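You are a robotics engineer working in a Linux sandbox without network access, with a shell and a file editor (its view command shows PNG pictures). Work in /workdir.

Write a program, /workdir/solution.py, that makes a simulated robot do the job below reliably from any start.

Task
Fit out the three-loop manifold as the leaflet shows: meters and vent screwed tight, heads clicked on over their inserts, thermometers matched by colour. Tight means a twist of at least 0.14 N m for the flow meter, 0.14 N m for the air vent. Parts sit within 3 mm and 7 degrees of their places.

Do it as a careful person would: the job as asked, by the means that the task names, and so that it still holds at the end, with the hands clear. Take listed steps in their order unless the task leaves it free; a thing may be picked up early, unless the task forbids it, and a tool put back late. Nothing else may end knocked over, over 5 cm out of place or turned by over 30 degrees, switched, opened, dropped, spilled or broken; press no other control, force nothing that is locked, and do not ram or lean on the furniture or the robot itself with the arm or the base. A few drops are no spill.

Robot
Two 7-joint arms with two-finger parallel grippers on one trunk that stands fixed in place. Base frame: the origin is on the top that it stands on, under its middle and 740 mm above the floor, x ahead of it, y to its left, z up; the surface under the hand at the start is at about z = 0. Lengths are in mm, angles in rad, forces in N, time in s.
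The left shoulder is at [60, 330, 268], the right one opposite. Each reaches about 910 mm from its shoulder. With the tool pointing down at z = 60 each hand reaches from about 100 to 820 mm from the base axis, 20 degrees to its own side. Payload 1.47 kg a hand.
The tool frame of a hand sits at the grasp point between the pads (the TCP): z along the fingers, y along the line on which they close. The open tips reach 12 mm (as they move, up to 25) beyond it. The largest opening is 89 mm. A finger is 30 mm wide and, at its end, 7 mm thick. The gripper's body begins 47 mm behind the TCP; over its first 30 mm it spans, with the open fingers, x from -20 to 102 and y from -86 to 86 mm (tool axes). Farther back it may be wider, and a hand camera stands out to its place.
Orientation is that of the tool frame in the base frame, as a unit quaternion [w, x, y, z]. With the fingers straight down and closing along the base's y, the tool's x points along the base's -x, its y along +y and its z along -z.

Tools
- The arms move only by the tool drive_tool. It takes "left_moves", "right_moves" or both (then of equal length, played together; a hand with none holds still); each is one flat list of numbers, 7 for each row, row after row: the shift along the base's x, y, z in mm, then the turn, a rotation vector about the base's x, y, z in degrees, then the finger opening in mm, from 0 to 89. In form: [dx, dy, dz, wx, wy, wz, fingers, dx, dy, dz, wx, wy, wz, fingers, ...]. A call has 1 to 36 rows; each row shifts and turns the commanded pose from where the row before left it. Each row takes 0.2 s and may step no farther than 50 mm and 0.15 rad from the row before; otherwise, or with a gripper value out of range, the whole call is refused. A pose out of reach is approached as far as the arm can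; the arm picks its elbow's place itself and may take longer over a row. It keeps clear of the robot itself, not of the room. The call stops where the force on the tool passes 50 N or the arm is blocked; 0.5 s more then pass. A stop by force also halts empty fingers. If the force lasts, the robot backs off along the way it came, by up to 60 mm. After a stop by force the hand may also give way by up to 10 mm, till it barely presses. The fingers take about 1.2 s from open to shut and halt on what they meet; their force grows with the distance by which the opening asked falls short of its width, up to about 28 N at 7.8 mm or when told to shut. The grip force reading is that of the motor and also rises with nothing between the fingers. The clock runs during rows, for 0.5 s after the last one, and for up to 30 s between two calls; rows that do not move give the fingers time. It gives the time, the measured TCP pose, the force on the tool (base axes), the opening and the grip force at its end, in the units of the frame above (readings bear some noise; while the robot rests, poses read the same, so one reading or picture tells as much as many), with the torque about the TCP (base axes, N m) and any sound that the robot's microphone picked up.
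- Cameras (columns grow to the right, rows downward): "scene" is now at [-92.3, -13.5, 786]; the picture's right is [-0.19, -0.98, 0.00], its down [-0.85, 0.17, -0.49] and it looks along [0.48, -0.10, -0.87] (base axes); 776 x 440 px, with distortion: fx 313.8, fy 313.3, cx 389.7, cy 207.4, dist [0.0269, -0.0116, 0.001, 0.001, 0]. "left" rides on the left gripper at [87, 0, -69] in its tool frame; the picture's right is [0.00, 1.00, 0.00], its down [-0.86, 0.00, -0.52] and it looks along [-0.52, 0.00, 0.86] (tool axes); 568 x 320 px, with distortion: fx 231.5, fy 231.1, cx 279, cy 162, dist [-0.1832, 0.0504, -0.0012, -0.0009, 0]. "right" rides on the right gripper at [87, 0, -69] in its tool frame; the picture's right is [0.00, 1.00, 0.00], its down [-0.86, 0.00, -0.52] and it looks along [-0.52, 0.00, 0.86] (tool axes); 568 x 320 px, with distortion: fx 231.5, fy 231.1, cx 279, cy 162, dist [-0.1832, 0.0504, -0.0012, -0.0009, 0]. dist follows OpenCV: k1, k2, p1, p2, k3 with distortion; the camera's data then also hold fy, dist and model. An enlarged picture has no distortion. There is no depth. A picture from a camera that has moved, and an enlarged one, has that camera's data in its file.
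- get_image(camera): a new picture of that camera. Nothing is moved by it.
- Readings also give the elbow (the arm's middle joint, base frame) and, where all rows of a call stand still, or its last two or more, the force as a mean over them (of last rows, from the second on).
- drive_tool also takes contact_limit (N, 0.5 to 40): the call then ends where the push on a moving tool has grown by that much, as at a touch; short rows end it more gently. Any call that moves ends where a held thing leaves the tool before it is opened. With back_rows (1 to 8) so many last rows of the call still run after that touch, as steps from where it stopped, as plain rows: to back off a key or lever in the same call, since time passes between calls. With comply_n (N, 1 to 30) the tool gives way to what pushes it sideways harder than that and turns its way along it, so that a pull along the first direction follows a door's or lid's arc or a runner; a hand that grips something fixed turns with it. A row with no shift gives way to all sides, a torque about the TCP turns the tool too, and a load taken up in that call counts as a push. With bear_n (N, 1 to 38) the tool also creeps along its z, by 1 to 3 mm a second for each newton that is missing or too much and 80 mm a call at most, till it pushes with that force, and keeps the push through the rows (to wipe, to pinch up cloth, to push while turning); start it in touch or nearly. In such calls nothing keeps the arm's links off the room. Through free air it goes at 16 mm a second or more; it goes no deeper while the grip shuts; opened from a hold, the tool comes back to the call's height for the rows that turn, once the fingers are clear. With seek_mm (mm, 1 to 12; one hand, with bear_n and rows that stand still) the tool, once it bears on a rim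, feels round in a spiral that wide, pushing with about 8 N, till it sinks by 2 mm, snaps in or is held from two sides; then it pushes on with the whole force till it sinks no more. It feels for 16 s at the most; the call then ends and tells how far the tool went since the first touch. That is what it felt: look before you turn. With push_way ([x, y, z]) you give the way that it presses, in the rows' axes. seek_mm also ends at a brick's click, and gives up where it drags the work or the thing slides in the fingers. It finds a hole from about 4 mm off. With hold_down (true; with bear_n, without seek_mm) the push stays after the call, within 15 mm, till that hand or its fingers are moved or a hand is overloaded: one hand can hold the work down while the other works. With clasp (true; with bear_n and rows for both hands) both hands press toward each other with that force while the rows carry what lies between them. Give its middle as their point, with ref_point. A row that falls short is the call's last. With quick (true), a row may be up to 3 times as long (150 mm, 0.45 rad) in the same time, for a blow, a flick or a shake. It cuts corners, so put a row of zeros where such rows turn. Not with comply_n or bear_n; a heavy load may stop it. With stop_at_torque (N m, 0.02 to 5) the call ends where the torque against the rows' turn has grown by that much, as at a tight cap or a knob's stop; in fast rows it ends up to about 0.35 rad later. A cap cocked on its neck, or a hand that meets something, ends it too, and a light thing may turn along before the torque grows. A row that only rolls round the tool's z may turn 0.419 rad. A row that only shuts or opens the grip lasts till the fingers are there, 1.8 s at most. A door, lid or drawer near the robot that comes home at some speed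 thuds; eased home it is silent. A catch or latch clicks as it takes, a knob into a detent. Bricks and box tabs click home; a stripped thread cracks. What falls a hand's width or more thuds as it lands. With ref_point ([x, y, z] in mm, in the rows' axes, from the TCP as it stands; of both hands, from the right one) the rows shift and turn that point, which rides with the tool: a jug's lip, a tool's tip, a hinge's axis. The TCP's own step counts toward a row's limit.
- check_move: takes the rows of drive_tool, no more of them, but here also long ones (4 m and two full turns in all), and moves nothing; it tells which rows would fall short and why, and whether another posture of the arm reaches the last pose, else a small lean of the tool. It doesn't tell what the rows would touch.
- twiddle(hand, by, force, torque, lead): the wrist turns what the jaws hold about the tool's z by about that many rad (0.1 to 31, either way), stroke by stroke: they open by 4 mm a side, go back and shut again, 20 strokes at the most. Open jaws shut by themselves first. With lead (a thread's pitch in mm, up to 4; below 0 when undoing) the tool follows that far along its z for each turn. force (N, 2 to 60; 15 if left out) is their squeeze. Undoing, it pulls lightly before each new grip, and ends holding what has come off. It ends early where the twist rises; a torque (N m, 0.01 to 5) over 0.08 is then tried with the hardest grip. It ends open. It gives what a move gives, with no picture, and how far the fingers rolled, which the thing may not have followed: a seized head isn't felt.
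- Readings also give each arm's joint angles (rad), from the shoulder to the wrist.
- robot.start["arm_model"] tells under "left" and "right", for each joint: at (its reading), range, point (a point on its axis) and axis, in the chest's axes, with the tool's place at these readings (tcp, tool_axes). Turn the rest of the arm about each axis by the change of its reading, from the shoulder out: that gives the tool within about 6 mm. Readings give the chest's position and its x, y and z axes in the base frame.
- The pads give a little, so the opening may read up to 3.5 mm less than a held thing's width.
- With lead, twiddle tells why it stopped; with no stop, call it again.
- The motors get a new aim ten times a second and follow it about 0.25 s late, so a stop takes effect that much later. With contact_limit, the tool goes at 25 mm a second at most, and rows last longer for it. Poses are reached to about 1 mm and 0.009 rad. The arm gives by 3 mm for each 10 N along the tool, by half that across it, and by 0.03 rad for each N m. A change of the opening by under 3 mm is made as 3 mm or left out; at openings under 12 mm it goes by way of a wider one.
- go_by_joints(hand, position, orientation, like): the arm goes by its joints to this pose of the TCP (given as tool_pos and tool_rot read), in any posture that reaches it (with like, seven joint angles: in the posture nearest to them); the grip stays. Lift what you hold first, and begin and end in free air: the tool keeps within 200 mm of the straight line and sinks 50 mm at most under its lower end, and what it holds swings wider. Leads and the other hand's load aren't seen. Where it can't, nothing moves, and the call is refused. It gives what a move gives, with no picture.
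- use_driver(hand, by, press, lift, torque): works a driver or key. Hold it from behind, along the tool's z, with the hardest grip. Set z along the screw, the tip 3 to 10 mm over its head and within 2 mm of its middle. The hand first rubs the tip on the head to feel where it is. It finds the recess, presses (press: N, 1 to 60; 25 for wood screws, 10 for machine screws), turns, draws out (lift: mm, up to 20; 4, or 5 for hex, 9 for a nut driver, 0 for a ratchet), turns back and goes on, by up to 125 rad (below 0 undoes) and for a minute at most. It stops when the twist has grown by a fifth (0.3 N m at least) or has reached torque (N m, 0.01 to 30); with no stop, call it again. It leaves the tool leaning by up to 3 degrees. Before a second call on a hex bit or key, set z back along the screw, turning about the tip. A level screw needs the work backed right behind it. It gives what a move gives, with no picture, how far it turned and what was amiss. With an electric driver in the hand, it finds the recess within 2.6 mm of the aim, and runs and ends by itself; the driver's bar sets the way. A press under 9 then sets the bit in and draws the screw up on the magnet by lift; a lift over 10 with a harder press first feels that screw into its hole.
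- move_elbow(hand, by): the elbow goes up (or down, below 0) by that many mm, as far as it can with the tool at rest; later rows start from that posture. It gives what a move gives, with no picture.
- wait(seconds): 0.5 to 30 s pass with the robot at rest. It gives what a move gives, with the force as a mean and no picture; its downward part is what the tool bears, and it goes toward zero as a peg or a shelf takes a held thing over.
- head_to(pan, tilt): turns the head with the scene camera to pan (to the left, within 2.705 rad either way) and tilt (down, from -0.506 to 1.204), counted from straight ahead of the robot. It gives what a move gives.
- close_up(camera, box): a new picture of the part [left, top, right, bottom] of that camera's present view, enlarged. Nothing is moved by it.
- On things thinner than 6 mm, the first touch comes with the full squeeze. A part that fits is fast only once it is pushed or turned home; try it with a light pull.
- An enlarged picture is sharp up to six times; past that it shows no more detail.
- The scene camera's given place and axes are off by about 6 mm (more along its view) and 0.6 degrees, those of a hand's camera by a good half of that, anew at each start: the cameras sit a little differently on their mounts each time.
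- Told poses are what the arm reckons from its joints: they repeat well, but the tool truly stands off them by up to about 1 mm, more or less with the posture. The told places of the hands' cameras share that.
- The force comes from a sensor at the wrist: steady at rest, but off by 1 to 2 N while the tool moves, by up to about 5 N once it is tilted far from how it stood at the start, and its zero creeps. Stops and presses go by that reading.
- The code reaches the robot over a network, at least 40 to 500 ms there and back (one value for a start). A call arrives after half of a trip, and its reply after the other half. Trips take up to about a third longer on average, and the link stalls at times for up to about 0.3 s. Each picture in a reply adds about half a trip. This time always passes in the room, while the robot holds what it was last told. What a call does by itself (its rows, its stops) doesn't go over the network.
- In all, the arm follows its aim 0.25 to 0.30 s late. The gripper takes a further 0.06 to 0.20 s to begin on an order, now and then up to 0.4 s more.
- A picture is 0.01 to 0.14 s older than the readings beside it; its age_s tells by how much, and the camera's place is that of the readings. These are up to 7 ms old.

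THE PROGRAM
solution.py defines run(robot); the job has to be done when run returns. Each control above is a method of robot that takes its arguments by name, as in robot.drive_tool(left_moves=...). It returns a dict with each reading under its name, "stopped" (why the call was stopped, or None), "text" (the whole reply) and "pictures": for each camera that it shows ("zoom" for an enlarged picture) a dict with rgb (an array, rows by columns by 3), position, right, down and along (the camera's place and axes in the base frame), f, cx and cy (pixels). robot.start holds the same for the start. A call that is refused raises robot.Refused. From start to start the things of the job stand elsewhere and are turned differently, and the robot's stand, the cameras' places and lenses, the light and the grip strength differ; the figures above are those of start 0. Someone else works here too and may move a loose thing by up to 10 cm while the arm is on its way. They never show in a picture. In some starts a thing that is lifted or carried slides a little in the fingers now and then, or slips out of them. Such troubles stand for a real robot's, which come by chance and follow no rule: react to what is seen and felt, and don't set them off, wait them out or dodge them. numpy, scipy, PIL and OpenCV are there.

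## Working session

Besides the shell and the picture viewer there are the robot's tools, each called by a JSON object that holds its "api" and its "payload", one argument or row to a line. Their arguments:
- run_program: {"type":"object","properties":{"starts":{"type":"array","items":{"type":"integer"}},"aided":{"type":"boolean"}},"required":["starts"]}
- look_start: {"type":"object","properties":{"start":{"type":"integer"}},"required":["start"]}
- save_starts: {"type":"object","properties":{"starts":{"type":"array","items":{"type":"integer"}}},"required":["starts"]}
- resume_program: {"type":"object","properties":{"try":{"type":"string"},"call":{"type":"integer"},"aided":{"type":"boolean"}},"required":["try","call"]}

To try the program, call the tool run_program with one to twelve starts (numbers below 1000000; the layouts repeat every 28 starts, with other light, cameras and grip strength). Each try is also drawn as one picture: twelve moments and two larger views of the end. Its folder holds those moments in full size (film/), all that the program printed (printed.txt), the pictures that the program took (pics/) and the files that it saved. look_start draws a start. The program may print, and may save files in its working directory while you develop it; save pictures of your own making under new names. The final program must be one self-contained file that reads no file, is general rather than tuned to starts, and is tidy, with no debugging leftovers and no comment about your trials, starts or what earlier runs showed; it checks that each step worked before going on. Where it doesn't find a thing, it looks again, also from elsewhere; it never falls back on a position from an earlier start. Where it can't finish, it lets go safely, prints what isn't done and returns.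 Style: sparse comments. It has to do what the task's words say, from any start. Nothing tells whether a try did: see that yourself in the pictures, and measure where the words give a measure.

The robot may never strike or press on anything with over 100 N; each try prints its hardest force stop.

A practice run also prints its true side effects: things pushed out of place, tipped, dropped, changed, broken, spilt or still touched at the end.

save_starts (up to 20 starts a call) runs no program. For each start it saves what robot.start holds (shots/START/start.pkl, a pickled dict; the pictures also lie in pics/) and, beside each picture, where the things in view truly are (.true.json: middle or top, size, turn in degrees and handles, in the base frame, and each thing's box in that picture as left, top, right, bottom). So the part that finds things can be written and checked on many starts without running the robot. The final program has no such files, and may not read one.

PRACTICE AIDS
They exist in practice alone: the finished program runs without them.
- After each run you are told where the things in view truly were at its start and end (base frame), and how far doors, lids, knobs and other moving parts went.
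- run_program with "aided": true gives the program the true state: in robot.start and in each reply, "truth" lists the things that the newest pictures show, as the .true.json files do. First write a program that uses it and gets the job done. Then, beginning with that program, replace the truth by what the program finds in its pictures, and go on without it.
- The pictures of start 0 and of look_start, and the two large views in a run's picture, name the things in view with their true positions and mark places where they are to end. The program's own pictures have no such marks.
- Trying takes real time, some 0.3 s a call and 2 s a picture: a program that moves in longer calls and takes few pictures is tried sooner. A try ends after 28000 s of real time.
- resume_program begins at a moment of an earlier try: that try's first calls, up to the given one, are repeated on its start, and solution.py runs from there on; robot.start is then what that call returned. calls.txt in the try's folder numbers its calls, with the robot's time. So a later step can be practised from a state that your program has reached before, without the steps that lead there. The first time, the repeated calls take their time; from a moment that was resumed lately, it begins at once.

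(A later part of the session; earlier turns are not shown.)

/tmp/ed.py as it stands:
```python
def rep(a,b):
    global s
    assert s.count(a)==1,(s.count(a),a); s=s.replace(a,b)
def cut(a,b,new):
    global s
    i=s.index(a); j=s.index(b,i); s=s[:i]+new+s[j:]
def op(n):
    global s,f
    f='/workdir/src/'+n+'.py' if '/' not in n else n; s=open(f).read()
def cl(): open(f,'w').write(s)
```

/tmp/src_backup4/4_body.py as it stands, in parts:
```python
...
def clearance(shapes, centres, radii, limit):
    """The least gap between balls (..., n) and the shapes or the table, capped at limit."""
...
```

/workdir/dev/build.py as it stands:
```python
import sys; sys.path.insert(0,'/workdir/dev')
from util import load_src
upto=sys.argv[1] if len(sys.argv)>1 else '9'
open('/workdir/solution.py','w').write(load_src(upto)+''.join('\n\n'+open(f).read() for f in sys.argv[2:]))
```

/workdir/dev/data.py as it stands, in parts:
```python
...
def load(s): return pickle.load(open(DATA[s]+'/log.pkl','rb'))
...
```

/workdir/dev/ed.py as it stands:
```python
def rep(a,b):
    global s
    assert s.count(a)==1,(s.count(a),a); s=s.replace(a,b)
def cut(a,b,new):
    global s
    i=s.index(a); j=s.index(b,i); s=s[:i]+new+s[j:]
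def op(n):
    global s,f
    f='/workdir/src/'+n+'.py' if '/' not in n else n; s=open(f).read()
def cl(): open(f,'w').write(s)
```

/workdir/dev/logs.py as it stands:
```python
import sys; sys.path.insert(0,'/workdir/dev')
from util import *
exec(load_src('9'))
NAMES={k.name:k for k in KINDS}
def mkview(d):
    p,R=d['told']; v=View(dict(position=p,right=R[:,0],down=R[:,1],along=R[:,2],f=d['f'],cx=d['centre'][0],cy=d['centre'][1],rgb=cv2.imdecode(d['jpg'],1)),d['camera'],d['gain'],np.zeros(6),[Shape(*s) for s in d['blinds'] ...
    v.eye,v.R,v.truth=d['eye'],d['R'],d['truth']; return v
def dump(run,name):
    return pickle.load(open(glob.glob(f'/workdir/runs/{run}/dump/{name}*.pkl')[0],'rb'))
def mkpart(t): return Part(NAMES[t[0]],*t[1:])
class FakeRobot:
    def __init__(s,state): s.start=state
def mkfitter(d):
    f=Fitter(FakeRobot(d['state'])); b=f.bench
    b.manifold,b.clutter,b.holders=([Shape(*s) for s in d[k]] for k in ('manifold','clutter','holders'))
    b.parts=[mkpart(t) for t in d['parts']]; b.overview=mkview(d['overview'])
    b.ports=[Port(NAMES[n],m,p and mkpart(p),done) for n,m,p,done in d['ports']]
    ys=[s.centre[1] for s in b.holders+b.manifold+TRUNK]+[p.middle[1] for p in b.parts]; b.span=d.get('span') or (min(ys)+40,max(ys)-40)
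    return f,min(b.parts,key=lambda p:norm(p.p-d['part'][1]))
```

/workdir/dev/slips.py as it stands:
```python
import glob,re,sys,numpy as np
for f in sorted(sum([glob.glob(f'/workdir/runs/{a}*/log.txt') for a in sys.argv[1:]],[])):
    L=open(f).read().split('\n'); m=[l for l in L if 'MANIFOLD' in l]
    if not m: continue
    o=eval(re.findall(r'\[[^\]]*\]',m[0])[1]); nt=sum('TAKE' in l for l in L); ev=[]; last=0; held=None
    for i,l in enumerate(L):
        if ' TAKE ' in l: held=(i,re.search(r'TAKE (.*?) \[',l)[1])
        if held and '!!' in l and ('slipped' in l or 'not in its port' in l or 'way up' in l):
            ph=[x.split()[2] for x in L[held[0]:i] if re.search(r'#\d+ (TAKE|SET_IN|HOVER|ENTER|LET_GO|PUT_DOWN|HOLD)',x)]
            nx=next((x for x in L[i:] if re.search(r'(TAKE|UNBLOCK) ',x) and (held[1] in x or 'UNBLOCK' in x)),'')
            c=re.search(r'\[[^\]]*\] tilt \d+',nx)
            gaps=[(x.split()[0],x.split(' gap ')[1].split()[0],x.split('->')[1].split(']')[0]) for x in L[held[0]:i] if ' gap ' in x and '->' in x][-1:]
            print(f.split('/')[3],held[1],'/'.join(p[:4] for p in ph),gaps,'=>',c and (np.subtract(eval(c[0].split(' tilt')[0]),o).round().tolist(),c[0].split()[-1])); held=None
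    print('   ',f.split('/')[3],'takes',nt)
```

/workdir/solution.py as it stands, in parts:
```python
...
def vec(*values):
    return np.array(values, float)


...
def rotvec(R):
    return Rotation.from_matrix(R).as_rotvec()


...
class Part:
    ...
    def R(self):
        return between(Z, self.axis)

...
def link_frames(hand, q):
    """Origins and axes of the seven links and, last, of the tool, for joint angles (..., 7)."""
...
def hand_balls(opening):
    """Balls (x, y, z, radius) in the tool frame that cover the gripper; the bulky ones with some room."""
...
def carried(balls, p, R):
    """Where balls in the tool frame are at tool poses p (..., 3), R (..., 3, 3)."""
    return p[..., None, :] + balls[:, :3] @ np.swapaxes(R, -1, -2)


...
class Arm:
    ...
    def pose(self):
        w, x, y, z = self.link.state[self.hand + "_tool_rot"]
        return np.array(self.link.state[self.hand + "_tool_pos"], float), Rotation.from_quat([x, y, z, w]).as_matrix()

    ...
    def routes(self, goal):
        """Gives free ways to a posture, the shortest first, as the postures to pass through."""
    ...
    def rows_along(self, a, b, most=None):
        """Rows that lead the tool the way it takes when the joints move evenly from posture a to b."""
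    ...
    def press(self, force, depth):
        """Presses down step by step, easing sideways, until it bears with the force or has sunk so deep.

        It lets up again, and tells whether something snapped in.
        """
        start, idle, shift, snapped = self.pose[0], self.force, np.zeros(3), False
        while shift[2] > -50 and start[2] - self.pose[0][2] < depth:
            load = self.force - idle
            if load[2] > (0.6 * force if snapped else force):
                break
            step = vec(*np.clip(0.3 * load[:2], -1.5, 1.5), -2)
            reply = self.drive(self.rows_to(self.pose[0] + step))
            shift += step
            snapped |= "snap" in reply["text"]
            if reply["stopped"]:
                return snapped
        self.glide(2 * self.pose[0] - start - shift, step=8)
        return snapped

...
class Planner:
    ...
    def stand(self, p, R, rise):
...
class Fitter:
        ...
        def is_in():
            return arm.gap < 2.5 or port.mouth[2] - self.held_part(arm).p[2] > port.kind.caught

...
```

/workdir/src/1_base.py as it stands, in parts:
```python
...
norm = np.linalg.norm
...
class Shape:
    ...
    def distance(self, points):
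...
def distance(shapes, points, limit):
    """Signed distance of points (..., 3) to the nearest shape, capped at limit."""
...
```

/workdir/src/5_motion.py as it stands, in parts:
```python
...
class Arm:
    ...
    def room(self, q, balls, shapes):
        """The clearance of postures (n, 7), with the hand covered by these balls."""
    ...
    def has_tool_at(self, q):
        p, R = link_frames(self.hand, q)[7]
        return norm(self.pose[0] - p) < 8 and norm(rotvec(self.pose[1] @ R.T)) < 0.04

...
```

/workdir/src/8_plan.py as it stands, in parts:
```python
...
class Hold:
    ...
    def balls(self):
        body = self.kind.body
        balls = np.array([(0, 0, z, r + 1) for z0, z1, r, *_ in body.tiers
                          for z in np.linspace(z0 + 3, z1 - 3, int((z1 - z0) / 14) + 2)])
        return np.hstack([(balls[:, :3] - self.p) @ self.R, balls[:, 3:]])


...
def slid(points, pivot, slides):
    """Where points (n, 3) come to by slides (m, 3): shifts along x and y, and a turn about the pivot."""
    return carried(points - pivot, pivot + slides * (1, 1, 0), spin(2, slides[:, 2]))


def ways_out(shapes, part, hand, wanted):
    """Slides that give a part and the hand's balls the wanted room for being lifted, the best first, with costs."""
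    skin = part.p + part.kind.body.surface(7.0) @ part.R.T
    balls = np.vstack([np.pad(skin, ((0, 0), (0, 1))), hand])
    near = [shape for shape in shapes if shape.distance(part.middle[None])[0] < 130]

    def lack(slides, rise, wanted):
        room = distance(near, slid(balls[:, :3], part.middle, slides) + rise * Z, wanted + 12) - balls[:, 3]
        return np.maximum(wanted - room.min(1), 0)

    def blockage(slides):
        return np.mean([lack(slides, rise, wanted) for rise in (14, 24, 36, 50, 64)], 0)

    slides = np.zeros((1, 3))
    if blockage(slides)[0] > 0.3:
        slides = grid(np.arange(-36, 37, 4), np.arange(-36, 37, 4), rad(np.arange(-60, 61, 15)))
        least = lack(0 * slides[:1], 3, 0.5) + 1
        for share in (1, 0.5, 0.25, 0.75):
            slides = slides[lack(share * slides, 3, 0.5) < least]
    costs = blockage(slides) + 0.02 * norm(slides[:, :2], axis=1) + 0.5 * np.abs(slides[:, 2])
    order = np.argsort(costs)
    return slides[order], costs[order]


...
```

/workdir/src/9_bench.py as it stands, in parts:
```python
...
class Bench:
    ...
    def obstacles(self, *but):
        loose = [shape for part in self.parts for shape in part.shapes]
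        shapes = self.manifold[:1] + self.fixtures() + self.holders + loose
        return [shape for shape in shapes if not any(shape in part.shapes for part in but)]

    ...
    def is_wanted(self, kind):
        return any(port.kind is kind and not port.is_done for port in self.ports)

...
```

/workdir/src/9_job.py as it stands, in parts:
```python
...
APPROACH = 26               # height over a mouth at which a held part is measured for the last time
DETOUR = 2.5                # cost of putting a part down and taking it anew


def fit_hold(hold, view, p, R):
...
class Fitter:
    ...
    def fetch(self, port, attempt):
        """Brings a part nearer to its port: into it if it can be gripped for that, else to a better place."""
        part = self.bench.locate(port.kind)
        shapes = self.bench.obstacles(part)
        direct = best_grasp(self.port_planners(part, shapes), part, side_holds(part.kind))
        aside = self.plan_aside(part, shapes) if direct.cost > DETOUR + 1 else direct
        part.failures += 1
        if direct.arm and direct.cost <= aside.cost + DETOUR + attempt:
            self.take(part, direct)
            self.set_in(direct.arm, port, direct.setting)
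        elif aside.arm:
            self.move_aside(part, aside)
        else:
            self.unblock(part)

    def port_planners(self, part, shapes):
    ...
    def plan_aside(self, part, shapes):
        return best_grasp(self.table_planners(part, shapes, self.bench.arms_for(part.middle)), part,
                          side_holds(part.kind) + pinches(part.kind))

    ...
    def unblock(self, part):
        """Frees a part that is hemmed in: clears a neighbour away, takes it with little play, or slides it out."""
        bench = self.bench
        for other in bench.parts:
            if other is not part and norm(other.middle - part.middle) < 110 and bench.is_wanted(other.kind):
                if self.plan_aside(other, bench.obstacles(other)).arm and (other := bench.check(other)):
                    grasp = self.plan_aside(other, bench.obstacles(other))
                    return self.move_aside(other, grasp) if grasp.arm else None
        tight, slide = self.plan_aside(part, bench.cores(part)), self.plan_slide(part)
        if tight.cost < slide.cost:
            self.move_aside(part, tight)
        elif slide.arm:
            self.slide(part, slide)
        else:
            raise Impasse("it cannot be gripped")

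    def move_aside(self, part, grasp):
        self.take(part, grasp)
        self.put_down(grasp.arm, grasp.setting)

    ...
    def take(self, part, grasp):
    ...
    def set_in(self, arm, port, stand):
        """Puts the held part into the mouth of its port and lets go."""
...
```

```bash
cd /workdir && cat > /tmp/e.py <<'EOF'
exec(open('/workdir/dev/ed.py').read())
op('9_job')
cut('        for other in bench.parts:\n            if other is not part','        tight, slide =','''        for other in sorted(bench.parts, key=lambda other: norm(other.middle - part.middle))[1:3]:
            if (other.failures < 3 and bench.is_wanted(other.kind)
                    and self.plan_aside(part, bench.obstacles(part, other)).cost < HOPELESS):
                grasp = self.plan_aside(other, bench.obstacles(other))
                if grasp.cost < HOPELESS:
                    other.failures += 1
                    return self.move_aside(other, grasp)
''')
rep('''        if direct.arm and direct.cost <= aside.cost + DETOUR + attempt:
            self.take(part, direct)
            self.set_in(direct.arm, port, direct.setting)
        elif aside.arm:
            self.move_aside(part, aside)
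        else:
            self.unblock(part)
''','''        if min(direct.cost, aside.cost) > HOPELESS:
            self.unblock(part)
        elif direct.cost > aside.cost + DETOUR + attempt:
            self.move_aside(part, aside)
        else:
            self.take(part, direct)
            self.set_in(direct.arm, port, direct.setting)
''')
rep('''DETOUR = 2.5                # cost of putting a part down and taking it anew
''','''DETOUR = 2.5                # cost of putting a part down and taking it anew
HOPELESS = 17               # cost from which a part counts as hemmed in
''')
cl()
EOF
python3 /tmp/e.py; for s in 17 19 24; do grep -E 'PRESS|END actuator|END valve|= feel|FASTEN (act|valve)' runs/031_start$s/log.txt | sed -n '/FASTEN actuator/,$p' | cut -c1-200 | grep -v FASTEN| grep -v 'feel -\?0\.[0-9]$'; echo; done
```

```text
1462.8 #677   = feel 8.3
1476.7 #693 PRESS r 34 11.3 snap Fz [2, 5, 6, 9, 11, 13, 15, 16, 19, 22, 26, 29, 29, 33, 34, 0] lat 6.1 drift 5.3 sunk 7.8 gap 0.0
1576.2 #743   = feel 6.3
1586.7 #755 PRESS l 34 9.3 snap Fz [3, 6, 8, 10, 14, 16, 17, 19, 23, 27, 30, 0] lat 6.5 drift 5.1 sunk 5.9 gap 0.0
1693.1 #808   = feel 5.6
1701.9 #818 PRESS r 34 8.6 snap Fz [3, 6, 8, 10, 14, 12, 15, 20, 23, 0] lat 5.2 drift 2.5 sunk 5.7 gap 0.0
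1867.8 #911 END valve insert []
1867.8 #911 END valve insert [([0.1, 0.7, -0.5], 0)]
1867.8 #911 END valve insert [([-0.4, 0.7, -0.5], 0)]
1867.8 #911 END actuator head [([0.6, 1.7, 1.0], 3)]
1867.8 #911 END actuator head [([0.1, 0.7, 0.0], 1)]
1867.8 #911 END actuator head [([-0.4, 0.7, 0.0], 1)]

1464.3 #670   = feel 8.1
1473.9 #681 PRESS r 34 11.1 snap Fz [3, 4, 6, 9, 12, 14, 17, 14, 17, 22, 0] lat 5.0 drift 1.6 sunk 7.6 gap 0.0
1601.6 #750   = feel 7.5
1611.3 #761 PRESS r 34 10.5  Fz [4, 8, 10, 14, 17, 20, 25, 27, 31, 39, 0] lat 3.7 drift 6.9 sunk 4.8 gap 0.0
1617.3 #764   = feel 3.6
1626.1 #774 PRESS r 43 6.6 snap Fz [5, 12, 17, 22, 29, 34, 36, 41, 45, 0] lat 12.8 drift 6.9 sunk 3.6 gap 0.0
1691.2 #815   = feel 7.7
1700.0 #825 PRESS r 34 10.7 snap Fz [4, 6, 9, 12, 16, 19, 20, 26, 31, 0] lat 4.6 drift 3.6 sunk 6.6 gap 0.0
1706.2 #828   = feel 1.1
1899.8 #930 END valve insert []
1899.8 #930 END valve insert []
1899.8 #930 END valve insert [([0.9, -0.5, -0.5], 0)]
1899.8 #930 END actuator head [([1.0, -0.5, 0.0], 1)]
1899.8 #930 END actuator head [([0.9, -0.5, 0.0], 0)]
1899.8 #930 END actuator head [([1.9, -0.5, 1.0], 3)]

1494.9 #660   = feel 9.2
1505.1 #672 PRESS l 34 12.2 snap Fz [3, 6, 8, 8, 12, 15, 19, 21, 24, 27, 26, 0] lat 4.7 drift 3.5 sunk 7.5 gap 0.0
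1511.1 #675   = feel 1.5
1523.3 #689 PRESS l 43 4.5  Fz [4, 8, 12, 15, 19, 21, 24, 28, 31, 35, 38, 41, 44, 0] lat 5.1 drift 2.4 sunk 0.6 gap 0.0
1614.0 #737   = feel 7.7
1625.2 #750 PRESS r 34 10.7 snap Fz [2, 5, 7, 8, 11, 14, 15, 19, 21, 25, 25, 26, 0] lat 4.3 drift 3.7 sunk 6.8 gap 0.0
1631.2 #753   = feel 1.2
1855.5 #879   = feel 5.9
1864.0 #889 PRESS r 34 8.9 snap Fz [3, 6, 8, 11, 14, 16, 15, 17, 20, 0] lat 4.0 drift 3.1 sunk 6.0 gap 0.0
2034.9 #980 END valve insert [([-1.0, 0.9, -0.5], 0)]
2034.9 #980 END valve insert [([-1.0, 0.9, -0.5], 0)]
2034.9 #980 END valve insert [([-0.9, 0.9, -0.5], 0)]
2034.9 #980 END actuator head [([-1.0, 0.9, 0.0], 0)]
2034.9 #980 END actuator head [([-1.0, 1.9, 1.0], 3)]
2034.9 #980 END actuator head [([-0.9, 0.9, 0.0], 0)]
```

```bash
cd /workdir && cat > /tmp/e.py <<'EOF'
exec(open('/workdir/dev/ed.py').read())
op('5_motion')
rep('''            step = vec(*np.clip(0.3 * load[:2], -1.5, 1.5), -2)
''','''            step = vec(*np.clip(0.27 * load + 0.6 * (start - self.pose[0]), -1.8, 1.8)[:2], -2)
''')
cl()
EOF
python3 /tmp/e.py; python3 dev/build.py 9 dev/harness.py && python3 -m pyflakes solution.py 2>&1 | head; python3 -c "import solution"; rm -rf dump log.txt; cat > /tmp/v.py <<'EOF'
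exec(open('/workdir/dev/logs.py').read())
f,p=mkfitter(dump('025_start9','plan_265_22')); b=f.bench; sh=b.obstacles(p)
g=f.plan_aside(p,sh); print(g.cost,g.stand.p,g.stand.R.round(2))
fingers=hand_balls(g.hold.width)[::2]; t=time.time()
sl,c=ways_out(sh,p,np.hstack([carried(fingers,g.stand.p,g.stand.R),fingers[:,3:]]),1.5); print(sl[:6].round(2),c[:6].round(2),time.time()-t)
for a in b.arms:
    r=next(a.routes(a.rest+.3)); print(len(r), len(a.rows_along(np.vstack([a.joints,np.linspace(*r[:2],400)])))/7, a.has_tool_at(a.joints), a.is_in(a.joints), rotvec(a.pose[1]@link_frames(a.hand,a.joints)[7][1].T).round(4))
EOF
python3 /tmp/v.py
```

```text
python3.13: No module named pyflakes
3.209725233831625 [ 290.66812008 -271.95082669   50.23121528] [[ 0.99  0.12 -0.01]
 [ 0.12 -0.99 -0.01]
 [-0.01  0.01 -1.  ]]
[[ 0.  0.  0.]
 [ 0.  4.  0.]
 [ 4.  0.  0.]
 [-4.  0.  0.]
 [ 0. -4.  0.]
 [ 4. -4.  0.]] [30.   30.08 30.08 30.08 30.08 30.11] 2.1291356086730957
2 9.0 True True [-0.0008 -0.0011 -0.0012]
2 11.0 True True [ 0.0007 -0.0012  0.0015]
```

```bash
cd /workdir && cat > /tmp/e.py <<'EOF'
exec(open('/workdir/dev/ed.py').read())
op('8_plan')
rep('''        room = distance(near, slid(balls[:, :3], part.middle, slides) + rise * Z, wanted + 12) - balls[:, 3]
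        return np.maximum(wanted - room.min(1), 0)
''','''        return wanted - clearance(near, slid(balls[:, :3], part.middle, slides) + rise * Z, balls[:, 3], wanted)
''')
rep("[0] < 130]\n","[0] < 160]\n")
cl()
EOF
python3 /tmp/e.py; python3 /tmp/v.py;  python3 dev/evalstuck.py | grep -v -E 'direct|aside|tight'
```

```text
3.209725233831625 [ 290.66812008 -271.95082669   50.23121528] [[ 0.99  0.12 -0.01]
 [ 0.12 -0.99 -0.01]
 [-0.01  0.01 -1.  ]]
[[  0.   -28.     0.26]
 [  0.   -32.     0.26]
 [  0.   -36.     0.26]
 [ -4.   -16.     0.26]
 [  0.   -24.     0.26]
 [ -4.   -20.     0.26]] [0.69 0.77 0.85 1.1  1.12 1.16] 0.4372100830078125
2 9.0 True True [-0.0008 -0.0011 -0.0012]
2 11.0 True True [ 0.0007 -0.0012  0.0015]
('025_start8', 'plan_151_10') flow meter [ 212. -410.   13.] 
   slide 3.1[r w17 o9.0 t25 ->[36. 12.  0.] t25] 2s
('025_start9', 'plan_265_22') air vent [ 287. -273.   28.] 
   slide 9.8[l w0 o9.0 t1 ->[  4. -37.   0.] t1] 9s
('025_start9', 'plan_302_25') air vent [ 290. -244.   28.] 
   slide 21.3[r w0 o5.0 t10 ->[ 0. 16.  0.] t10] 6s
('031_start16', 'plan_531_45') valve insert [449. 397.  12.] 
   slide 3.2[l w14 o9.0 t23 ->[-24.  36.   0.] t23] 1s
('025_start2', 'plan_151_7') flow meter [  61. -229.   14.] 
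   slide 3.0[r w17 o14.0 t36 ->[-8. -8.  0.] t36] 1s
('031_start16', 'plan_471_31') valve insert [403. 265.  12.] 
   slide 6.2[r w0 o14.0 t0 ->[  2. -35.   0.] t0] 9s
('031_start15', 'plan_496_35') valve insert [373. 426.  12.] 
   slide 1.7[l w14 o14.0 t0 ->[ 8. -8.  0.] t0] 2s
```

```bash
cd /workdir && python3 dev/build.py 9 dev/harness.py && python3 -c "import solution"; rm -rf dump log.txt __pycache__
```

```text
(no output)
```

{"api": "run_program", "payload": {
  "starts": [5,6,8,9,10,15,16,18,19,25,26,27],
  "aided": true
}}

```text
start 5: the program ran to its end; ended at 2014 s after 850 calls; force stops 0; side effects: none; picture: runs/032_start5/film.png
truly, at the start (base frame, mm): valve insert middle [173.0, 73.0, 15.0], turned 113.0 degrees; valve insert middle [265.0, 62.0, 15.0], turned -110.0 degrees; valve insert middle [324.0, 31.0, 15.0], turned 74.0 degrees; blue thermometer middle [102.0, 31.0, 18.0], turned -9.0 degrees; red thermometer middle [238.0, 231.0, 18.0], turned -20.0 degrees; actuator head middle [297.0, -755.0, 20.0], turned 68.0 degrees; flow meter middle [71.0, -507.0, 14.0], turned 173.0 degrees; actuator head middle [213.0, -730.0, 20.0], turned 142.0 degrees; flow meter middle [197.0, -441.0, 14.0], turned -96.0 degrees; actuator head middle [111.0, -652.0, 20.0], turned -3.0 degrees; flow meter middle [270.0, -628.0, 14.0], turned -86.0 degrees; air vent middle [316.0, -689.0, 16.0], turned 38.0 degrees; manifold leaflet middle [498.0, -109.0, 133.0], turned -81.0 degrees; staple carton middle [520.0, 250.0, 35.0], turned -78.0 degrees; meter holder middle [270.0, -491.0, 12.0], turned -97.0 degrees; valve holder middle [240.0, 150.0, 12.0], turned -90.0 degrees
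truly, at the end (base frame, mm): valve insert middle [194.0, -179.0, 80.0], turned 161.0 degrees; blue thermometer middle [194.0, -108.0, 78.0], turned 2.0 degrees; red thermometer middle [286.0, -108.0, 98.0], turned -115.0 degrees; actuator head middle [194.0, -310.0, 91.0], turned -17.0 degrees; flow meter middle [286.0, -180.0, 115.0], turned 8.0 degrees; actuator head middle [194.0, -245.0, 91.0], turned 70.0 degrees; flow meter middle [286.0, -310.0, 115.0], turned -33.0 degrees; actuator head middle [194.0, -180.0, 91.0], turned 0.0 degrees; flow meter middle [286.0, -245.0, 115.0], turned -96.0 degrees; air vent middle [286.0, -373.0, 114.0], turned -47.0 degrees
The manifold is fitted out.
sim 2013 real 1624 cpu 72

start 6: the program ran to its end; ended at 1952 s after 877 calls; force stops 0; side effects: none; picture: runs/032_start6/film.png
truly, at the start (base frame, mm): valve insert middle [122.0, 150.0, 15.0], turned -89.0 degrees; valve insert middle [208.0, 8.0, 15.0], turned 83.0 degrees; valve insert middle [345.0, 109.0, 15.0], turned -84.0 degrees; blue thermometer middle [190.0, 180.0, 22.0], turned -90.0 degrees; red thermometer middle [270.0, 180.0, 22.0], turned -90.0 degrees; actuator head middle [367.0, -657.0, 20.0], turned 88.0 degrees; flow meter middle [116.0, -476.0, 14.0], turned 0.0 degrees; actuator head middle [274.0, -668.0, 27.0], turned -72.0 degrees; flow meter middle [241.0, -489.0, 14.0], turned -98.0 degrees; actuator head middle [65.0, -640.0, 20.0], turned -149.0 degrees; flow meter middle [285.0, -483.0, 14.0], turned -178.0 degrees; air vent middle [358.0, -502.0, 16.0], turned 95.0 degrees; meter holder middle [260.0, -545.0, 12.0], turned -90.0 degrees; manifold leaflet middle [530.0, -205.0, 133.0], turned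 -109.0 degrees; valve holder middle [240.0, 150.0, 12.0], turned -90.0 degrees
truly, at the end (base frame, mm): valve insert middle [194.0, -245.0, 80.0], turned 12.0 degrees; valve insert middle [194.0, -310.0, 80.0], turned 69.0 degrees; blue thermometer middle [194.0, -108.0, 78.0], turned -106.0 degrees; red thermometer middle [286.0, -108.0, 98.0], turned 21.0 degrees; actuator head middle [194.0, -310.0, 91.0], turned -75.0 degrees; flow meter middle [286.0, -180.0, 115.0], turned 44.0 degrees; actuator head middle [194.0, -180.0, 91.0], turned 28.0 degrees; flow meter middle [286.0, -245.0, 115.0], turned -18.0 degrees; actuator head middle [194.0, -245.0, 91.0], turned 91.0 degrees; flow meter middle [286.0, -310.0, 115.0], turned 1.0 degrees; air vent middle [286.0, -373.0, 114.0], turned -92.0 degrees
valve insert: the fingers shut to 0 mm, not on the part as planned
The manifold is fitted out.
sim 1951 real 1637 cpu 80

start 8: the program ran to its end; ended at 2153 s after 1039 calls; force stops 1, the hardest at 50 N; side effects: none; picture: runs/032_start8/film.png
truly, at the start (base frame, mm): valve insert middle [172.0, 203.0, 15.0], turned -62.0 degrees; valve insert middle [285.0, 104.0, 11.0], turned 180.0 degrees; valve insert middle [367.0, 116.0, 15.0], turned -145.0 degrees; blue thermometer middle [240.0, 230.0, 22.0], turned -90.0 degrees; red thermometer middle [446.0, 248.0, 18.0], turned 169.0 degrees; actuator head middle [391.0, -572.0, 20.0], turned -62.0 degrees; flow meter middle [167.0, -568.0, 14.0], turned 67.0 degrees; actuator head middle [320.0, -643.0, 20.0], turned -2.0 degrees; flow meter middle [152.0, -391.0, 13.0], turned -94.0 degrees; actuator head middle [122.0, -645.0, 20.0], turned -168.0 degrees; flow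 meter middle [213.0, -410.0, 13.0], turned -162.0 degrees; air vent middle [360.0, -404.0, 16.0], turned -81.0 degrees; manifold leaflet middle [626.0, -84.0, 133.0], turned -94.0 degrees; valve holder middle [290.0, 200.0, 12.0], turned -90.0 degrees; meter holder middle [203.0, -448.0, 12.0], turned -102.0 degrees
truly, at the end (base frame, mm): valve insert middle [244.0, -194.0, 80.0], turned 152.0 degrees; blue thermometer middle [244.0, -58.0, 78.0], turned -139.0 degrees; red thermometer middle [336.0, -58.0, 98.0], turned -62.0 degrees; actuator head middle [244.0, -130.0, 91.0], turned 118.0 degrees; flow meter middle [336.0, -130.0, 115.0], turned 18.0 degrees; actuator head middle [244.0, -260.0, 91.0], turned -77.0 degrees; flow meter middle [336.0, -260.0, 115.0], turned -76.0 degrees; actuator head middle [244.0, -195.0, 91.0], turned -74.0 degrees; flow meter middle [336.0, -195.0, 115.0], turned -18.0 degrees; air vent middle [336.0, -323.0, 114.0], turned -30.0 degrees
flow meter: the right arm cannot come down at [ 169. -381.   38.]
flow meter: the right arm cannot come down at [ 169. -381.   38.]
flow meter: the right arm cannot come down at [ 169. -381.   38.]
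air vent: it is no longer where it was
The manifold is fitted out.
sim 2153 real 1814 cpu 161

start 9: the program ran to its end; ended at 2015 s after 999 calls; force stops 1, the hardest at 50 N; side effects: none; picture: runs/032_start9/film.png
truly, at the start (base frame, mm): valve insert middle [155.0, 151.0, 15.0], turned -95.0 degrees; valve insert middle [359.0, 48.0, 12.0], turned -34.0 degrees; valve insert middle [488.0, 92.0, 15.0], turned 69.0 degrees; blue thermometer middle [247.0, 198.0, 20.0], turned 88.0 degrees; red thermometer middle [425.0, 265.0, 18.0], turned -138.0 degrees; actuator head middle [382.0, -563.0, 27.0], turned -122.0 degrees; flow meter middle [208.0, -420.0, 14.0], turned 146.0 degrees; actuator head middle [284.0, -630.0, 20.0], turned 154.0 degrees; flow meter middle [293.0, -438.0, 13.0], turned -93.0 degrees; actuator head middle [161.0, -572.0, 20.0], turned 62.0 degrees; flow meter middle [338.0, -495.0, 45.0], turned -90.0 degrees; air vent middle [285.0, -273.0, 30.0], turned 143.0 degrees; manifold leaflet middle [600.0, -202.0, 133.0], turned -93.0 degrees; valve holder middle [359.0, 136.0, 12.0], turned -96.0 degrees
truly, at the end (base frame, mm): valve insert middle [244.0, -260.0, 80.0], turned -92.0 degrees; valve insert middle [244.0, -195.0, 80.0], turned 15.0 degrees; blue thermometer middle [244.0, -58.0, 78.0], turned 179.0 degrees; red thermometer middle [336.0, -58.0, 98.0], turned 71.0 degrees; actuator head middle [244.0, -195.0, 91.0], turned 3.0 degrees; flow meter middle [336.0, -130.0, 115.0], turned -57.0 degrees; actuator head middle [244.0, -260.0, 91.0], turned 117.0 degrees; flow meter middle [336.0, -195.0, 115.0], turned 0.0 degrees; actuator head middle [244.0, -130.0, 91.0], turned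 120.0 degrees; flow meter middle [336.0, -260.0, 115.0], turned 113.0 degrees; air vent middle [336.0, -323.0, 114.0], turned -44.0 degrees
air vent: the right hand was stopped on its way up
actuator head: the fingers shut to 0 mm, not on the part as planned
actuator head: the right arm has no free way
The manifold is fitted out.
sim 2015 real 1745 cpu 142

start 10: the program ran to its end; ended at 1884 s after 961 calls; force stops 1, the hardest at 50 N; side effects: none; picture: runs/032_start10/film.png
truly, at the start (base frame, mm): valve insert middle [160.0, 69.0, 15.0], turned 10.0 degrees; valve insert middle [231.0, 71.0, 15.0], turned -15.0 degrees; valve insert middle [408.0, 85.0, 11.0], turned 73.0 degrees; blue thermometer middle [148.0, 172.0, 18.0], turned -138.0 degrees; red thermometer middle [303.0, 258.0, 13.0], turned -121.0 degrees; actuator head middle [355.0, -639.0, 20.0], turned 155.0 degrees; flow meter middle [157.0, -478.0, 14.0], turned -94.0 degrees; actuator head middle [255.0, -668.0, 20.0], turned 141.0 degrees; flow meter middle [241.0, -496.0, 14.0], turned -64.0 degrees; actuator head middle [43.0, -652.0, 20.0], turned -102.0 degrees; flow meter middle [335.0, -502.0, 14.0], turned -70.0 degrees; air vent middle [376.0, -448.0, 16.0], turned 42.0 degrees; manifold leaflet middle [570.0, -82.0, 133.0], turned -87.0 degrees; valve holder middle [301.0, 178.0, 12.0], turned -106.0 degrees; meter holder middle [260.0, -545.0, 12.0], turned -90.0 degrees; staple carton middle [520.0, 250.0, 35.0], turned -78.0 degrees
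truly, at the end (base frame, mm): valve insert middle [194.0, -310.0, 80.0], turned -27.0 degrees; blue thermometer middle [194.0, -108.0, 78.0], turned -99.0 degrees; red thermometer middle [286.0, -108.0, 98.0], turned -11.0 degrees; actuator head middle [194.0, -310.0, 91.0], turned -5.0 degrees; flow meter middle [286.0, -180.0, 115.0], turned -31.0 degrees; actuator head middle [194.0, -180.0, 91.0], turned 135.0 degrees; flow meter middle [286.0, -245.0, 115.0], turned 63.0 degrees; actuator head middle [194.0, -245.0, 91.0], turned 107.0 degrees; flow meter middle [286.0, -310.0, 115.0], turned -52.0 degrees; air vent middle [286.0, -373.0, 114.0], turned -151.0 degrees
air vent: it slipped out of the fingers
air vent: no air vent is to be found
The manifold is fitted out.
sim 1884 real 1597 cpu 97

start 15: the program ran to its end; ended at 2283 s after 908 calls; force stops 0; side effects: none; picture: runs/032_start15/film.png
truly, at the start (base frame, mm): valve insert middle [126.0, 456.0, 15.0], turned -29.0 degrees; valve insert middle [190.0, 391.0, 15.0], turned 68.0 degrees; valve insert middle [297.0, 474.0, 15.0], turned -65.0 degrees; blue thermometer middle [69.0, 533.0, 18.0], turned -65.0 degrees; red thermometer middle [240.0, 605.0, 21.0], turned 107.0 degrees; actuator head middle [383.0, -389.0, 20.0], turned 81.0 degrees; flow meter middle [143.0, -211.0, 14.0], turned 103.0 degrees; actuator head middle [292.0, -247.0, 20.0], turned -160.0 degrees; flow meter middle [227.0, -141.0, 45.0], turned -87.0 degrees; actuator head middle [265.0, -323.0, 20.0], turned -145.0 degrees; flow meter middle [245.0, -102.0, 14.0], turned -96.0 degrees; air vent middle [350.0, -134.0, 44.0], turned -87.0 degrees; manifold leaflet middle [601.0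, 212.0, 133.0], turned -77.0 degrees; meter holder middle [259.0, -139.0, 12.0], turned -87.0 degrees
truly, at the end (base frame, mm): valve insert middle [244.0, 170.0, 80.0], turned 173.0 degrees; valve insert middle [244.0, 105.0, 80.0], turned 48.0 degrees; valve insert middle [244.0, 40.0, 80.0], turned 31.0 degrees; blue thermometer middle [244.0, 242.0, 78.0], turned -95.0 degrees; red thermometer middle [336.0, 242.0, 98.0], turned 11.0 degrees; actuator head middle [244.0, 170.0, 91.0], turned 16.0 degrees; flow meter middle [336.0, 170.0, 115.0], turned -15.0 degrees; actuator head middle [244.0, 40.0, 91.0], turned 169.0 degrees; flow meter middle [336.0, 40.0, 115.0], turned -36.0 degrees; actuator head middle [244.0, 105.0, 91.0], turned -131.0 degrees; flow meter middle [336.0, 105.0, 115.0], turned -17.0 degrees; air vent middle [336.0, -23.0, 114.0], turned -166.0 degrees
actuator head: the fingers shut to 0 mm, not on the part as planned
The manifold is fitted out.
sim 2282 real 1867 cpu 128

start 16: the program ran to its end; ended at 1203 s after 568 calls; force stops 0; side effects: none; picture: runs/032_start16/film.png
truly, at the start (base frame, mm): valve insert middle [290.0, 464.0, 27.0], turned -90.0 degrees; valve insert middle [326.0, 419.0, 15.0], turned 165.0 degrees; blue thermometer middle [231.0, 611.0, 18.0], turned -139.0 degrees; red thermometer middle [323.0, 586.0, 18.0], turned 6.0 degrees; actuator head middle [402.0, -302.0, 20.0], turned -59.0 degrees; flow meter middle [162.0, -118.0, 14.0], turned -175.0 degrees; actuator head middle [288.0, -310.0, 27.0], turned -69.0 degrees; flow meter middle [223.0, -131.0, 14.0], turned 36.0 degrees; actuator head middle [113.0, -233.0, 20.0], turned -101.0 degrees; flow meter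 middle [273.0, -130.0, 14.0], turned 53.0 degrees; air vent middle [401.0, -122.0, 16.0], turned -77.0 degrees; manifold leaflet middle [523.0, 167.0, 133.0], turned -87.0 degrees; valve holder middle [290.0, 500.0, 12.0], turned -90.0 degrees; staple carton middle [570.0, 600.0, 35.0], turned -78.0 degrees; meter holder middle [323.0, -185.0, 12.0], turned -85.0 degrees
truly, at the end (base frame, mm): valve insert middle [340.0, 295.0, 27.0], turned 128.0 degrees; valve insert middle [244.0, 105.0, 80.0], turned 100.0 degrees; valve insert middle [244.0, 170.0, 80.0], turned 30.0 degrees; blue thermometer middle [231.0, 611.0, 18.0], turned -139.0 degrees; red thermometer middle [323.0, 586.0, 18.0], turned 6.0 degrees; actuator head middle [402.0, -302.0, 20.0], turned -59.0 degrees; flow meter middle [336.0, 170.0, 115.0], turned -90.0 degrees; actuator head middle [288.0, -310.0, 27.0], turned -69.0 degrees; flow meter middle [336.0, 40.0, 115.0], turned 149.0 degrees; actuator head middle [113.0, -233.0, 20.0], turned -101.0 degrees; flow meter middle [336.0, 105.0, 115.0], turned 62.0 degrees; air vent middle [336.0, -23.0, 114.0], turned -56.0 degrees
valve insert: it slipped out of the fingers
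valve insert: it cannot be gripped
valve insert: it cannot be gripped
valve insert: it cannot be gripped
Stopped: the valve insert could not be fitted
Not done: valve insert, actuator head, actuator head, actuator head, red thermometer, blue thermometer
sim 1203 real 1197 cpu 63

start 18: the program ran to its end; ended at 1924 s after 900 calls; force stops 0; side effects: none; picture: runs/032_start18/film.png
truly, at the start (base frame, mm): valve insert middle [195.0, 123.0, 15.0], turned 93.0 degrees; valve insert middle [272.0, 101.0, 15.0], turned 150.0 degrees; valve insert middle [360.0, 80.0, 15.0], turned -35.0 degrees; blue thermometer middle [279.0, 332.0, 18.0], turned 61.0 degrees; red thermometer middle [409.0, 208.0, 20.0], turned 93.0 degrees; actuator head middle [335.0, -652.0, 20.0], turned -169.0 degrees; actuator head middle [394.0, -584.0, 20.0], turned -179.0 degrees; flow meter middle [243.0, -388.0, 17.0], turned -59.0 degrees; actuator head middle [177.0, -552.0, 20.0], turned -128.0 degrees; flow meter middle [328.0, -407.0, 13.0], turned -16.0 degrees; air vent middle [373.0, -397.0, 17.0], turned -160.0 degrees; manifold leaflet middle [580.0, -103.0, 133.0], turned -88.0 degrees; meter holder middle [283.0, -489.0, 12.0], turned -93.0 degrees; valve holder middle [290.0, 200.0, 12.0], turned -90.0 degrees
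truly, at the end (base frame, mm): valve insert middle [244.0, -195.0, 80.0], turned 129.0 degrees; valve insert middle [244.0, -130.0, 80.0], turned -65.0 degrees; blue thermometer middle [244.0, -58.0, 78.0], turned 70.0 degrees; red thermometer middle [336.0, -58.0, 98.0], turned -34.0 degrees; actuator head middle [244.0, -130.0, 91.0], turned 120.0 degrees; flow meter middle [336.0, -130.0, 115.0], turned 109.0 degrees; actuator head middle [244.0, -195.0, 91.0], turned -75.0 degrees; flow meter middle [336.0, -260.0, 115.0], turned -44.0 degrees; actuator head middle [244.0, -260.0, 92.0], turned -74.0 degrees; flow meter middle [336.0, -195.0, 115.0], turned -2.0 degrees; air vent middle [336.0, -323.0, 114.0], turned 106.0 degrees
air vent: it is not in its port
red thermometer: the fingers met something on their way down
red thermometer: the fingers met something on their way down
The manifold is fitted out.
sim 1924 real 1579 cpu 82

start 19: the program ran to its end; ended at 1792 s after 867 calls; force stops 1, the hardest at 50 N; side effects: none; picture: runs/032_start19/film.png
truly, at the start (base frame, mm): valve insert middle [199.0, 14.0, 15.0], turned 116.0 degrees; valve insert middle [222.0, 64.0, 15.0], turned -151.0 degrees; valve insert middle [237.0, -117.0, 27.0], turned -176.0 degrees; blue thermometer middle [127.0, 185.0, 22.0], turned -81.0 degrees; red thermometer middle [342.0, 181.0, 18.0], turned 164.0 degrees; actuator head middle [257.0, -707.0, 20.0], turned -66.0 degrees; flow meter middle [75.0, -522.0, 14.0], turned 120.0 degrees; actuator head middle [358.0, -622.0, 27.0], turned -67.0 degrees; flow meter middle [220.0, -484.0, 14.0], turned -138.0 degrees; actuator head middle [55.0, -619.0, 20.0], turned 97.0 degrees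; flow meter middle [284.0, -595.0, 14.0], turned -81.0 degrees; air vent middle [333.0, -498.0, 16.0], turned -170.0 degrees; manifold leaflet middle [505.0, -143.0, 133.0], turned -94.0 degrees; staple carton middle [520.0, 250.0, 35.0], turned -78.0 degrees; meter holder middle [260.0, -545.0, 12.0], turned -90.0 degrees; valve holder middle [181.0, 163.0, 12.0], turned -81.0 degrees
truly, at the end (base frame, mm): blue thermometer middle [194.0, -108.0, 78.0], turned -25.0 degrees; red thermometer middle [286.0, -108.0, 98.0], turned 85.0 degrees; actuator head middle [194.0, -180.0, 91.0], turned 149.0 degrees; flow meter middle [286.0, -180.0, 115.0], turned 148.0 degrees; actuator head middle [194.0, -245.0, 91.0], turned 149.0 degrees; flow meter middle [286.0, -245.0, 115.0], turned -79.0 degrees; actuator head middle [194.0, -310.0, 91.0], turned -25.0 degrees; flow meter middle [286.0, -310.0, 115.0], turned -87.0 degrees; air vent middle [286.0, -373.0, 114.0], turned -100.0 degrees
actuator head: the right arm has no free way
The manifold is fitted out.
sim 1792 real 1528 cpu 90

start 25: the program ran to its end; ended at 1814 s after 880 calls; force stops 0; side effects: none; picture: runs/032_start25/film.png
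truly, at the start (base frame, mm): valve insert middle [142.0, 439.0, 15.0], turned -72.0 degrees; valve insert middle [261.0, 372.0, 15.0], turned 90.0 degrees; valve insert middle [324.0, 360.0, 15.0], turned -102.0 degrees; blue thermometer middle [156.0, 596.0, 18.0], turned 52.0 degrees; red thermometer middle [323.0, 550.0, 22.0], turned -65.0 degrees; actuator head middle [398.0, -269.0, 20.0], turned -139.0 degrees; flow meter middle [252.0, -89.0, 14.0], turned -90.0 degrees; actuator head middle [312.0, -310.0, 20.0], turned 93.0 degrees; flow meter middle [317.0, -110.0, 14.0], turned -20.0 degrees; actuator head middle [82.0, -209.0, 20.0], turned -12.0 degrees; flow meter middle [324.0, -185.0, 45.0], turned -93.0 degrees; air vent middle [363.0, -103.0, 16.0], turned -118.0 degrees; manifold leaflet middle [604.0, 64.0, 133.0], turned -94.0 degrees; meter holder middle [296.0, -183.0, 12.0], turned -93.0 degrees; valve holder middle [308.0, 510.0, 12.0], turned -65.0 degrees
truly, at the end (base frame, mm): valve insert middle [244.0, 105.0, 80.0], turned 156.0 degrees; valve insert middle [244.0, 170.0, 80.0], turned -25.0 degrees; valve insert middle [244.0, 40.0, 80.0], turned 11.0 degrees; blue thermometer middle [244.0, 242.0, 78.0], turned 85.0 degrees; red thermometer middle [336.0, 242.0, 98.0], turned 100.0 degrees; actuator head middle [244.0, 170.0, 91.0], turned -165.0 degrees; flow meter middle [336.0, 40.0, 115.0], turned -12.0 degrees; actuator head middle [244.0, 40.0, 91.0], turned -15.0 degrees; flow meter middle [336.0, 170.0, 115.0], turned 6.0 degrees; actuator head middle [244.0, 105.0, 91.0], turned 0.0 degrees; flow meter middle [336.0, 105.0, 115.0], turned -112.0 degrees; air vent middle [336.0, -23.0, 114.0], turned -78.0 degrees
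valve insert: the fingers shut to 0 mm, not on the part as planned
actuator head: the right arm cannot come down at [ 109. -214.   31.]
The manifold is fitted out.
sim 1814 real 1513 cpu 101

start 26: the program ran to its end; ended at 1688 s after 867 calls; force stops 0; side effects: none; picture: runs/032_start26/film.png
truly, at the start (base frame, mm): valve insert middle [142.0, 63.0, 15.0], turned 120.0 degrees; valve insert middle [230.0, 69.0, 15.0], turned 92.0 degrees; valve insert middle [342.0, 99.0, 15.0], turned 142.0 degrees; blue thermometer middle [89.0, 182.0, 18.0], turned -113.0 degrees; red thermometer middle [380.0, 224.0, 18.0], turned 126.0 degrees; actuator head middle [341.0, -651.0, 20.0], turned 9.0 degrees; flow meter middle [94.0, -535.0, 14.0], turned 89.0 degrees; actuator head middle [190.0, -660.0, 20.0], turned 167.0 degrees; flow meter middle [241.0, -463.0, 14.0], turned -162.0 degrees; actuator head middle [11.0, -612.0, 20.0], turned 17.0 degrees; flow meter middle [324.0, -596.0, 14.0], turned -75.0 degrees; air vent middle [355.0, -498.0, 16.0], turned -173.0 degrees; manifold leaflet middle [573.0, -164.0, 133.0], turned -97.0 degrees; staple carton middle [520.0, 250.0, 35.0], turned -78.0 degrees; valve holder middle [240.0, 150.0, 12.0], turned -90.0 degrees; meter holder middle [260.0, -545.0, 12.0], turned -90.0 degrees
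truly, at the end (base frame, mm): valve insert middle [194.0, -310.0, 80.0], turned -15.0 degrees; blue thermometer middle [194.0, -108.0, 78.0], turned -31.0 degrees; red thermometer middle [286.0, -108.0, 98.0], turned 56.0 degrees; actuator head middle [194.0, -245.0, 91.0], turned 75.0 degrees; flow meter middle [286.0, -180.0, 115.0], turned -8.0 degrees; actuator head middle [194.0, -310.0, 91.0], turned 109.0 degrees; flow meter middle [286.0, -245.0, 115.0], turned -55.0 degrees; actuator head middle [194.0, -180.0, 91.0], turned 45.0 degrees; flow meter middle [286.0, -310.0, 115.0], turned -8.0 degrees; air vent middle [286.0, -373.0, 114.0], turned -4.0 degrees
actuator head: the fingers met something on their way down
The manifold is fitted out.
sim 1688 real 1471 cpu 77

start 27: the program ran to its end; ended at 1951 s after 866 calls; force stops 0; side effects: none; picture: runs/032_start27/film.png
truly, at the start (base frame, mm): valve insert middle [334.0, 80.0, 27.0], turned -89.0 degrees; valve insert middle [394.0, 81.0, 27.0], turned -89.0 degrees; valve insert middle [396.0, 210.0, 15.0], turned 158.0 degrees; blue thermometer middle [180.0, 183.0, 18.0], turned -156.0 degrees; red thermometer middle [367.0, 356.0, 18.0], turned -170.0 degrees; actuator head middle [410.0, -591.0, 20.0], turned 63.0 degrees; flow meter middle [176.0, -546.0, 14.0], turned -119.0 degrees; actuator head middle [325.0, -566.0, 20.0], turned 133.0 degrees; flow meter middle [297.0, -414.0, 14.0], turned 15.0 degrees; actuator head middle [175.0, -653.0, 20.0], turned 80.0 degrees; flow meter middle [377.0, -415.0, 14.0], turned 164.0 degrees; air vent middle [453.0, -411.0, 16.0], turned -137.0 degrees; manifold leaflet middle [624.0, -222.0, 133.0], turned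 -91.0 degrees; valve holder middle [394.0, 117.0, 12.0], turned -89.0 degrees
truly, at the end (base frame, mm): valve insert middle [244.0, -260.0, 80.0], turned -131.0 degrees; valve insert middle [244.0, -195.0, 80.0], turned -161.0 degrees; valve insert middle [244.0, -130.0, 80.0], turned -132.0 degrees; blue thermometer middle [244.0, -58.0, 78.0], turned -95.0 degrees; red thermometer middle [336.0, -58.0, 98.0], turned 97.0 degrees; actuator head middle [244.0, -130.0, 91.0], turned 104.0 degrees; flow meter middle [336.0, -260.0, 115.0], turned -95.0 degrees; actuator head middle [244.0, -260.0, 91.0], turned -86.0 degrees; flow meter middle [336.0, -195.0, 115.0], turned -31.0 degrees; actuator head middle [244.0, -195.0, 91.0], turned 139.0 degrees; flow meter middle [336.0, -130.0, 115.0], turned 33.0 degrees; air vent middle [336.0, -323.0, 114.0], turned -72.0 degrees
actuator head: the right arm has no free way
actuator head: the right arm has no free way
actuator head: the right arm has no free way
The manifold is fitted out.
sim 1950 real 1627 cpu 101
```

```bash
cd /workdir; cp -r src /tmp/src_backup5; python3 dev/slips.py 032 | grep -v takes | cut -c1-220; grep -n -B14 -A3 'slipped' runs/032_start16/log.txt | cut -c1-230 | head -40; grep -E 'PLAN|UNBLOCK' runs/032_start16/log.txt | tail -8
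```

```text
032_start10 air vent TAKE/HOVE/SET_/HOLD/HOVE [('745.2', '0.0', ' [405.1, -361.2, 180.7')] => ([111.0, -166.0, 21.0], '113')
032_start16 valve insert TAKE/HOVE/SET_/HOLD/HOVE [('862.5', '0.0', ' [275.6, 221.4, 169.6')] => ([34.0, 314.0, 15.0], '0')
032_start18 air vent TAKE/HOVE/SET_/HOLD/HOVE/HOLD/ENTE/LET_/HOVE [('786.5', '0.0', ' [337.0, -322.5, 163.6')] => ([148.0, -71.0, 16.0], '89')
032_start9 air vent TAKE/HOVE [('807.9', '50.5', ' [287.4, -274.6, 52.9')] => ([7.0, -83.0, 28.0], '89')
257- 839.6 #300     drive l [0.0, 0.0, 0.0, 0.0, 0.0, 0.0]  -> [125.4, 536.5, 202.1] gap 37.2 F [-1.0, -0.7, 0.2] 
258- 839.6 #300 HOVER left [151.0, 512.0, 34.0] tilt 15
259- 845.0 #303     TRAVEL  l [151.0, 512.0, 113.0] dev 0.03 dt 5.4
260- 845.0 #305 LAST valve insert [147.0, 510.0, 15.0] tilt 0 sc 0.64 n0 rest1 err [-1.4, -0.8, -0.0] Ttilt 0 shift [-1.0, -0.2, -0.0] last_305_20
261- 846.0 #306     drive l [0.3, 0.5, -0.0, -0.1, -0.0, 0.1]  -> [151.4, 512.0, 113.4] gap 37.2 F [-0.2, -0.3, 0.5] 
262- 852.0 #307     drive l [-0.0, 0.1, -79.1, 0.0, 0.0, 0.0] {'contact_limit': 4} -> [151.8, 512.8, 34.7] gap 37.2 F [-0.6, -0.4, 1.1] 
263- 853.4 #308     drive l [0.0, 0.0, 0.0, 0.0, 0.0, 0.0]  -> [151.8, 512.8, 34.7] gap 22.8 F [-0.2, -0.1, 1.3] 
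264- 857.2 #309     drive l [0.1, -0.2, 78.4, 0.0, 0.0, 0.0] {'contact_limit': 15} -> [151.3, 511.7, 112.7] gap 22.8 F [-0.6, -0.2, 0.0] 
265- 857.2 #309 SET_IN [244.6, 170.2, 77.5]
266- 857.2 #310 HOLD valve insert sup [0.55, 0.56, 0.56, 0.56, 0.27, 0.15, 0.15] n 79 dfoot [0.0, 0.0, 0.0] dang 0.0 before err [-0.2, -0.1, -0.0] Ttilt 0 after err [-0.2, -0.1, -0.0] Ttilt 0 tilt 0.2 hold_310_21
267- 857.2 #310 HOVER left [245.0, 166.0, 109.0] tilt 15
268- 862.5 #314     drive l [-37.8, -207.2, 33.5, 0.1, 0.1, -56.3]  -> [275.6, 221.4, 169.6] gap 0.0 F [-0.5, -0.7, 0.5] ['heard: thud', 'stopped in row 6 (left hand): the held thing left the tool; the commanded pose is now the me
269- 862.5 #314 !! travel left the left arm did not get there: stopped in row 6 (left hand): the held thing left the tool; the commanded pose is now the measured one from [0.386, -0.595, 0.222, 2.719, -0.063, 1.201, -0.71] to [0.8
270- 862.5 #314 !! hover the left arm did not get there: stopped in row 6 (left hand): the held thing left the tool; the commanded pose is now the measured one
271: 864.1 #315 !! set_in it slipped out of the fingers
272: 864.1 #315 !! fetch it slipped out of the fingers
273- 864.1 #315 RECOVER 
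274- 864.1 #315 FETCH valve insert 1
275- 866.8 #317     TRAVEL  l [289.0, 433.0, 211.0] dev 0.22 dt 2.7 [-0.45, -1.19, -0.37, 3.02, 0.13, 0.99, -1.07] [-0.3, -1.26, -0.54, 3.02, -0.09, 0.99, -0.9]
1105.1 #496 PLAN plan_slide valve insert 702 cost inf 0.1s plan_496_59
1191.6 #564 PLAN fetch valve insert 548 cost inf 0.0s plan_564_74
1191.6 #564 PLAN plan_aside valve insert 1384 cost inf 1.2s plan_564_75
1191.6 #564 UNBLOCK 
1191.6 #564 PLAN plan_aside valve insert 1384 cost inf 1.2s plan_564_76
1191.6 #564 PLAN plan_aside valve insert 1384 cost inf 1.3s plan_564_77
1191.6 #564 PLAN plan_aside valve insert 1384 cost inf 1.2s plan_564_78
1191.6 #564 PLAN plan_slide valve insert 702 cost inf 0.1s plan_564_79
```

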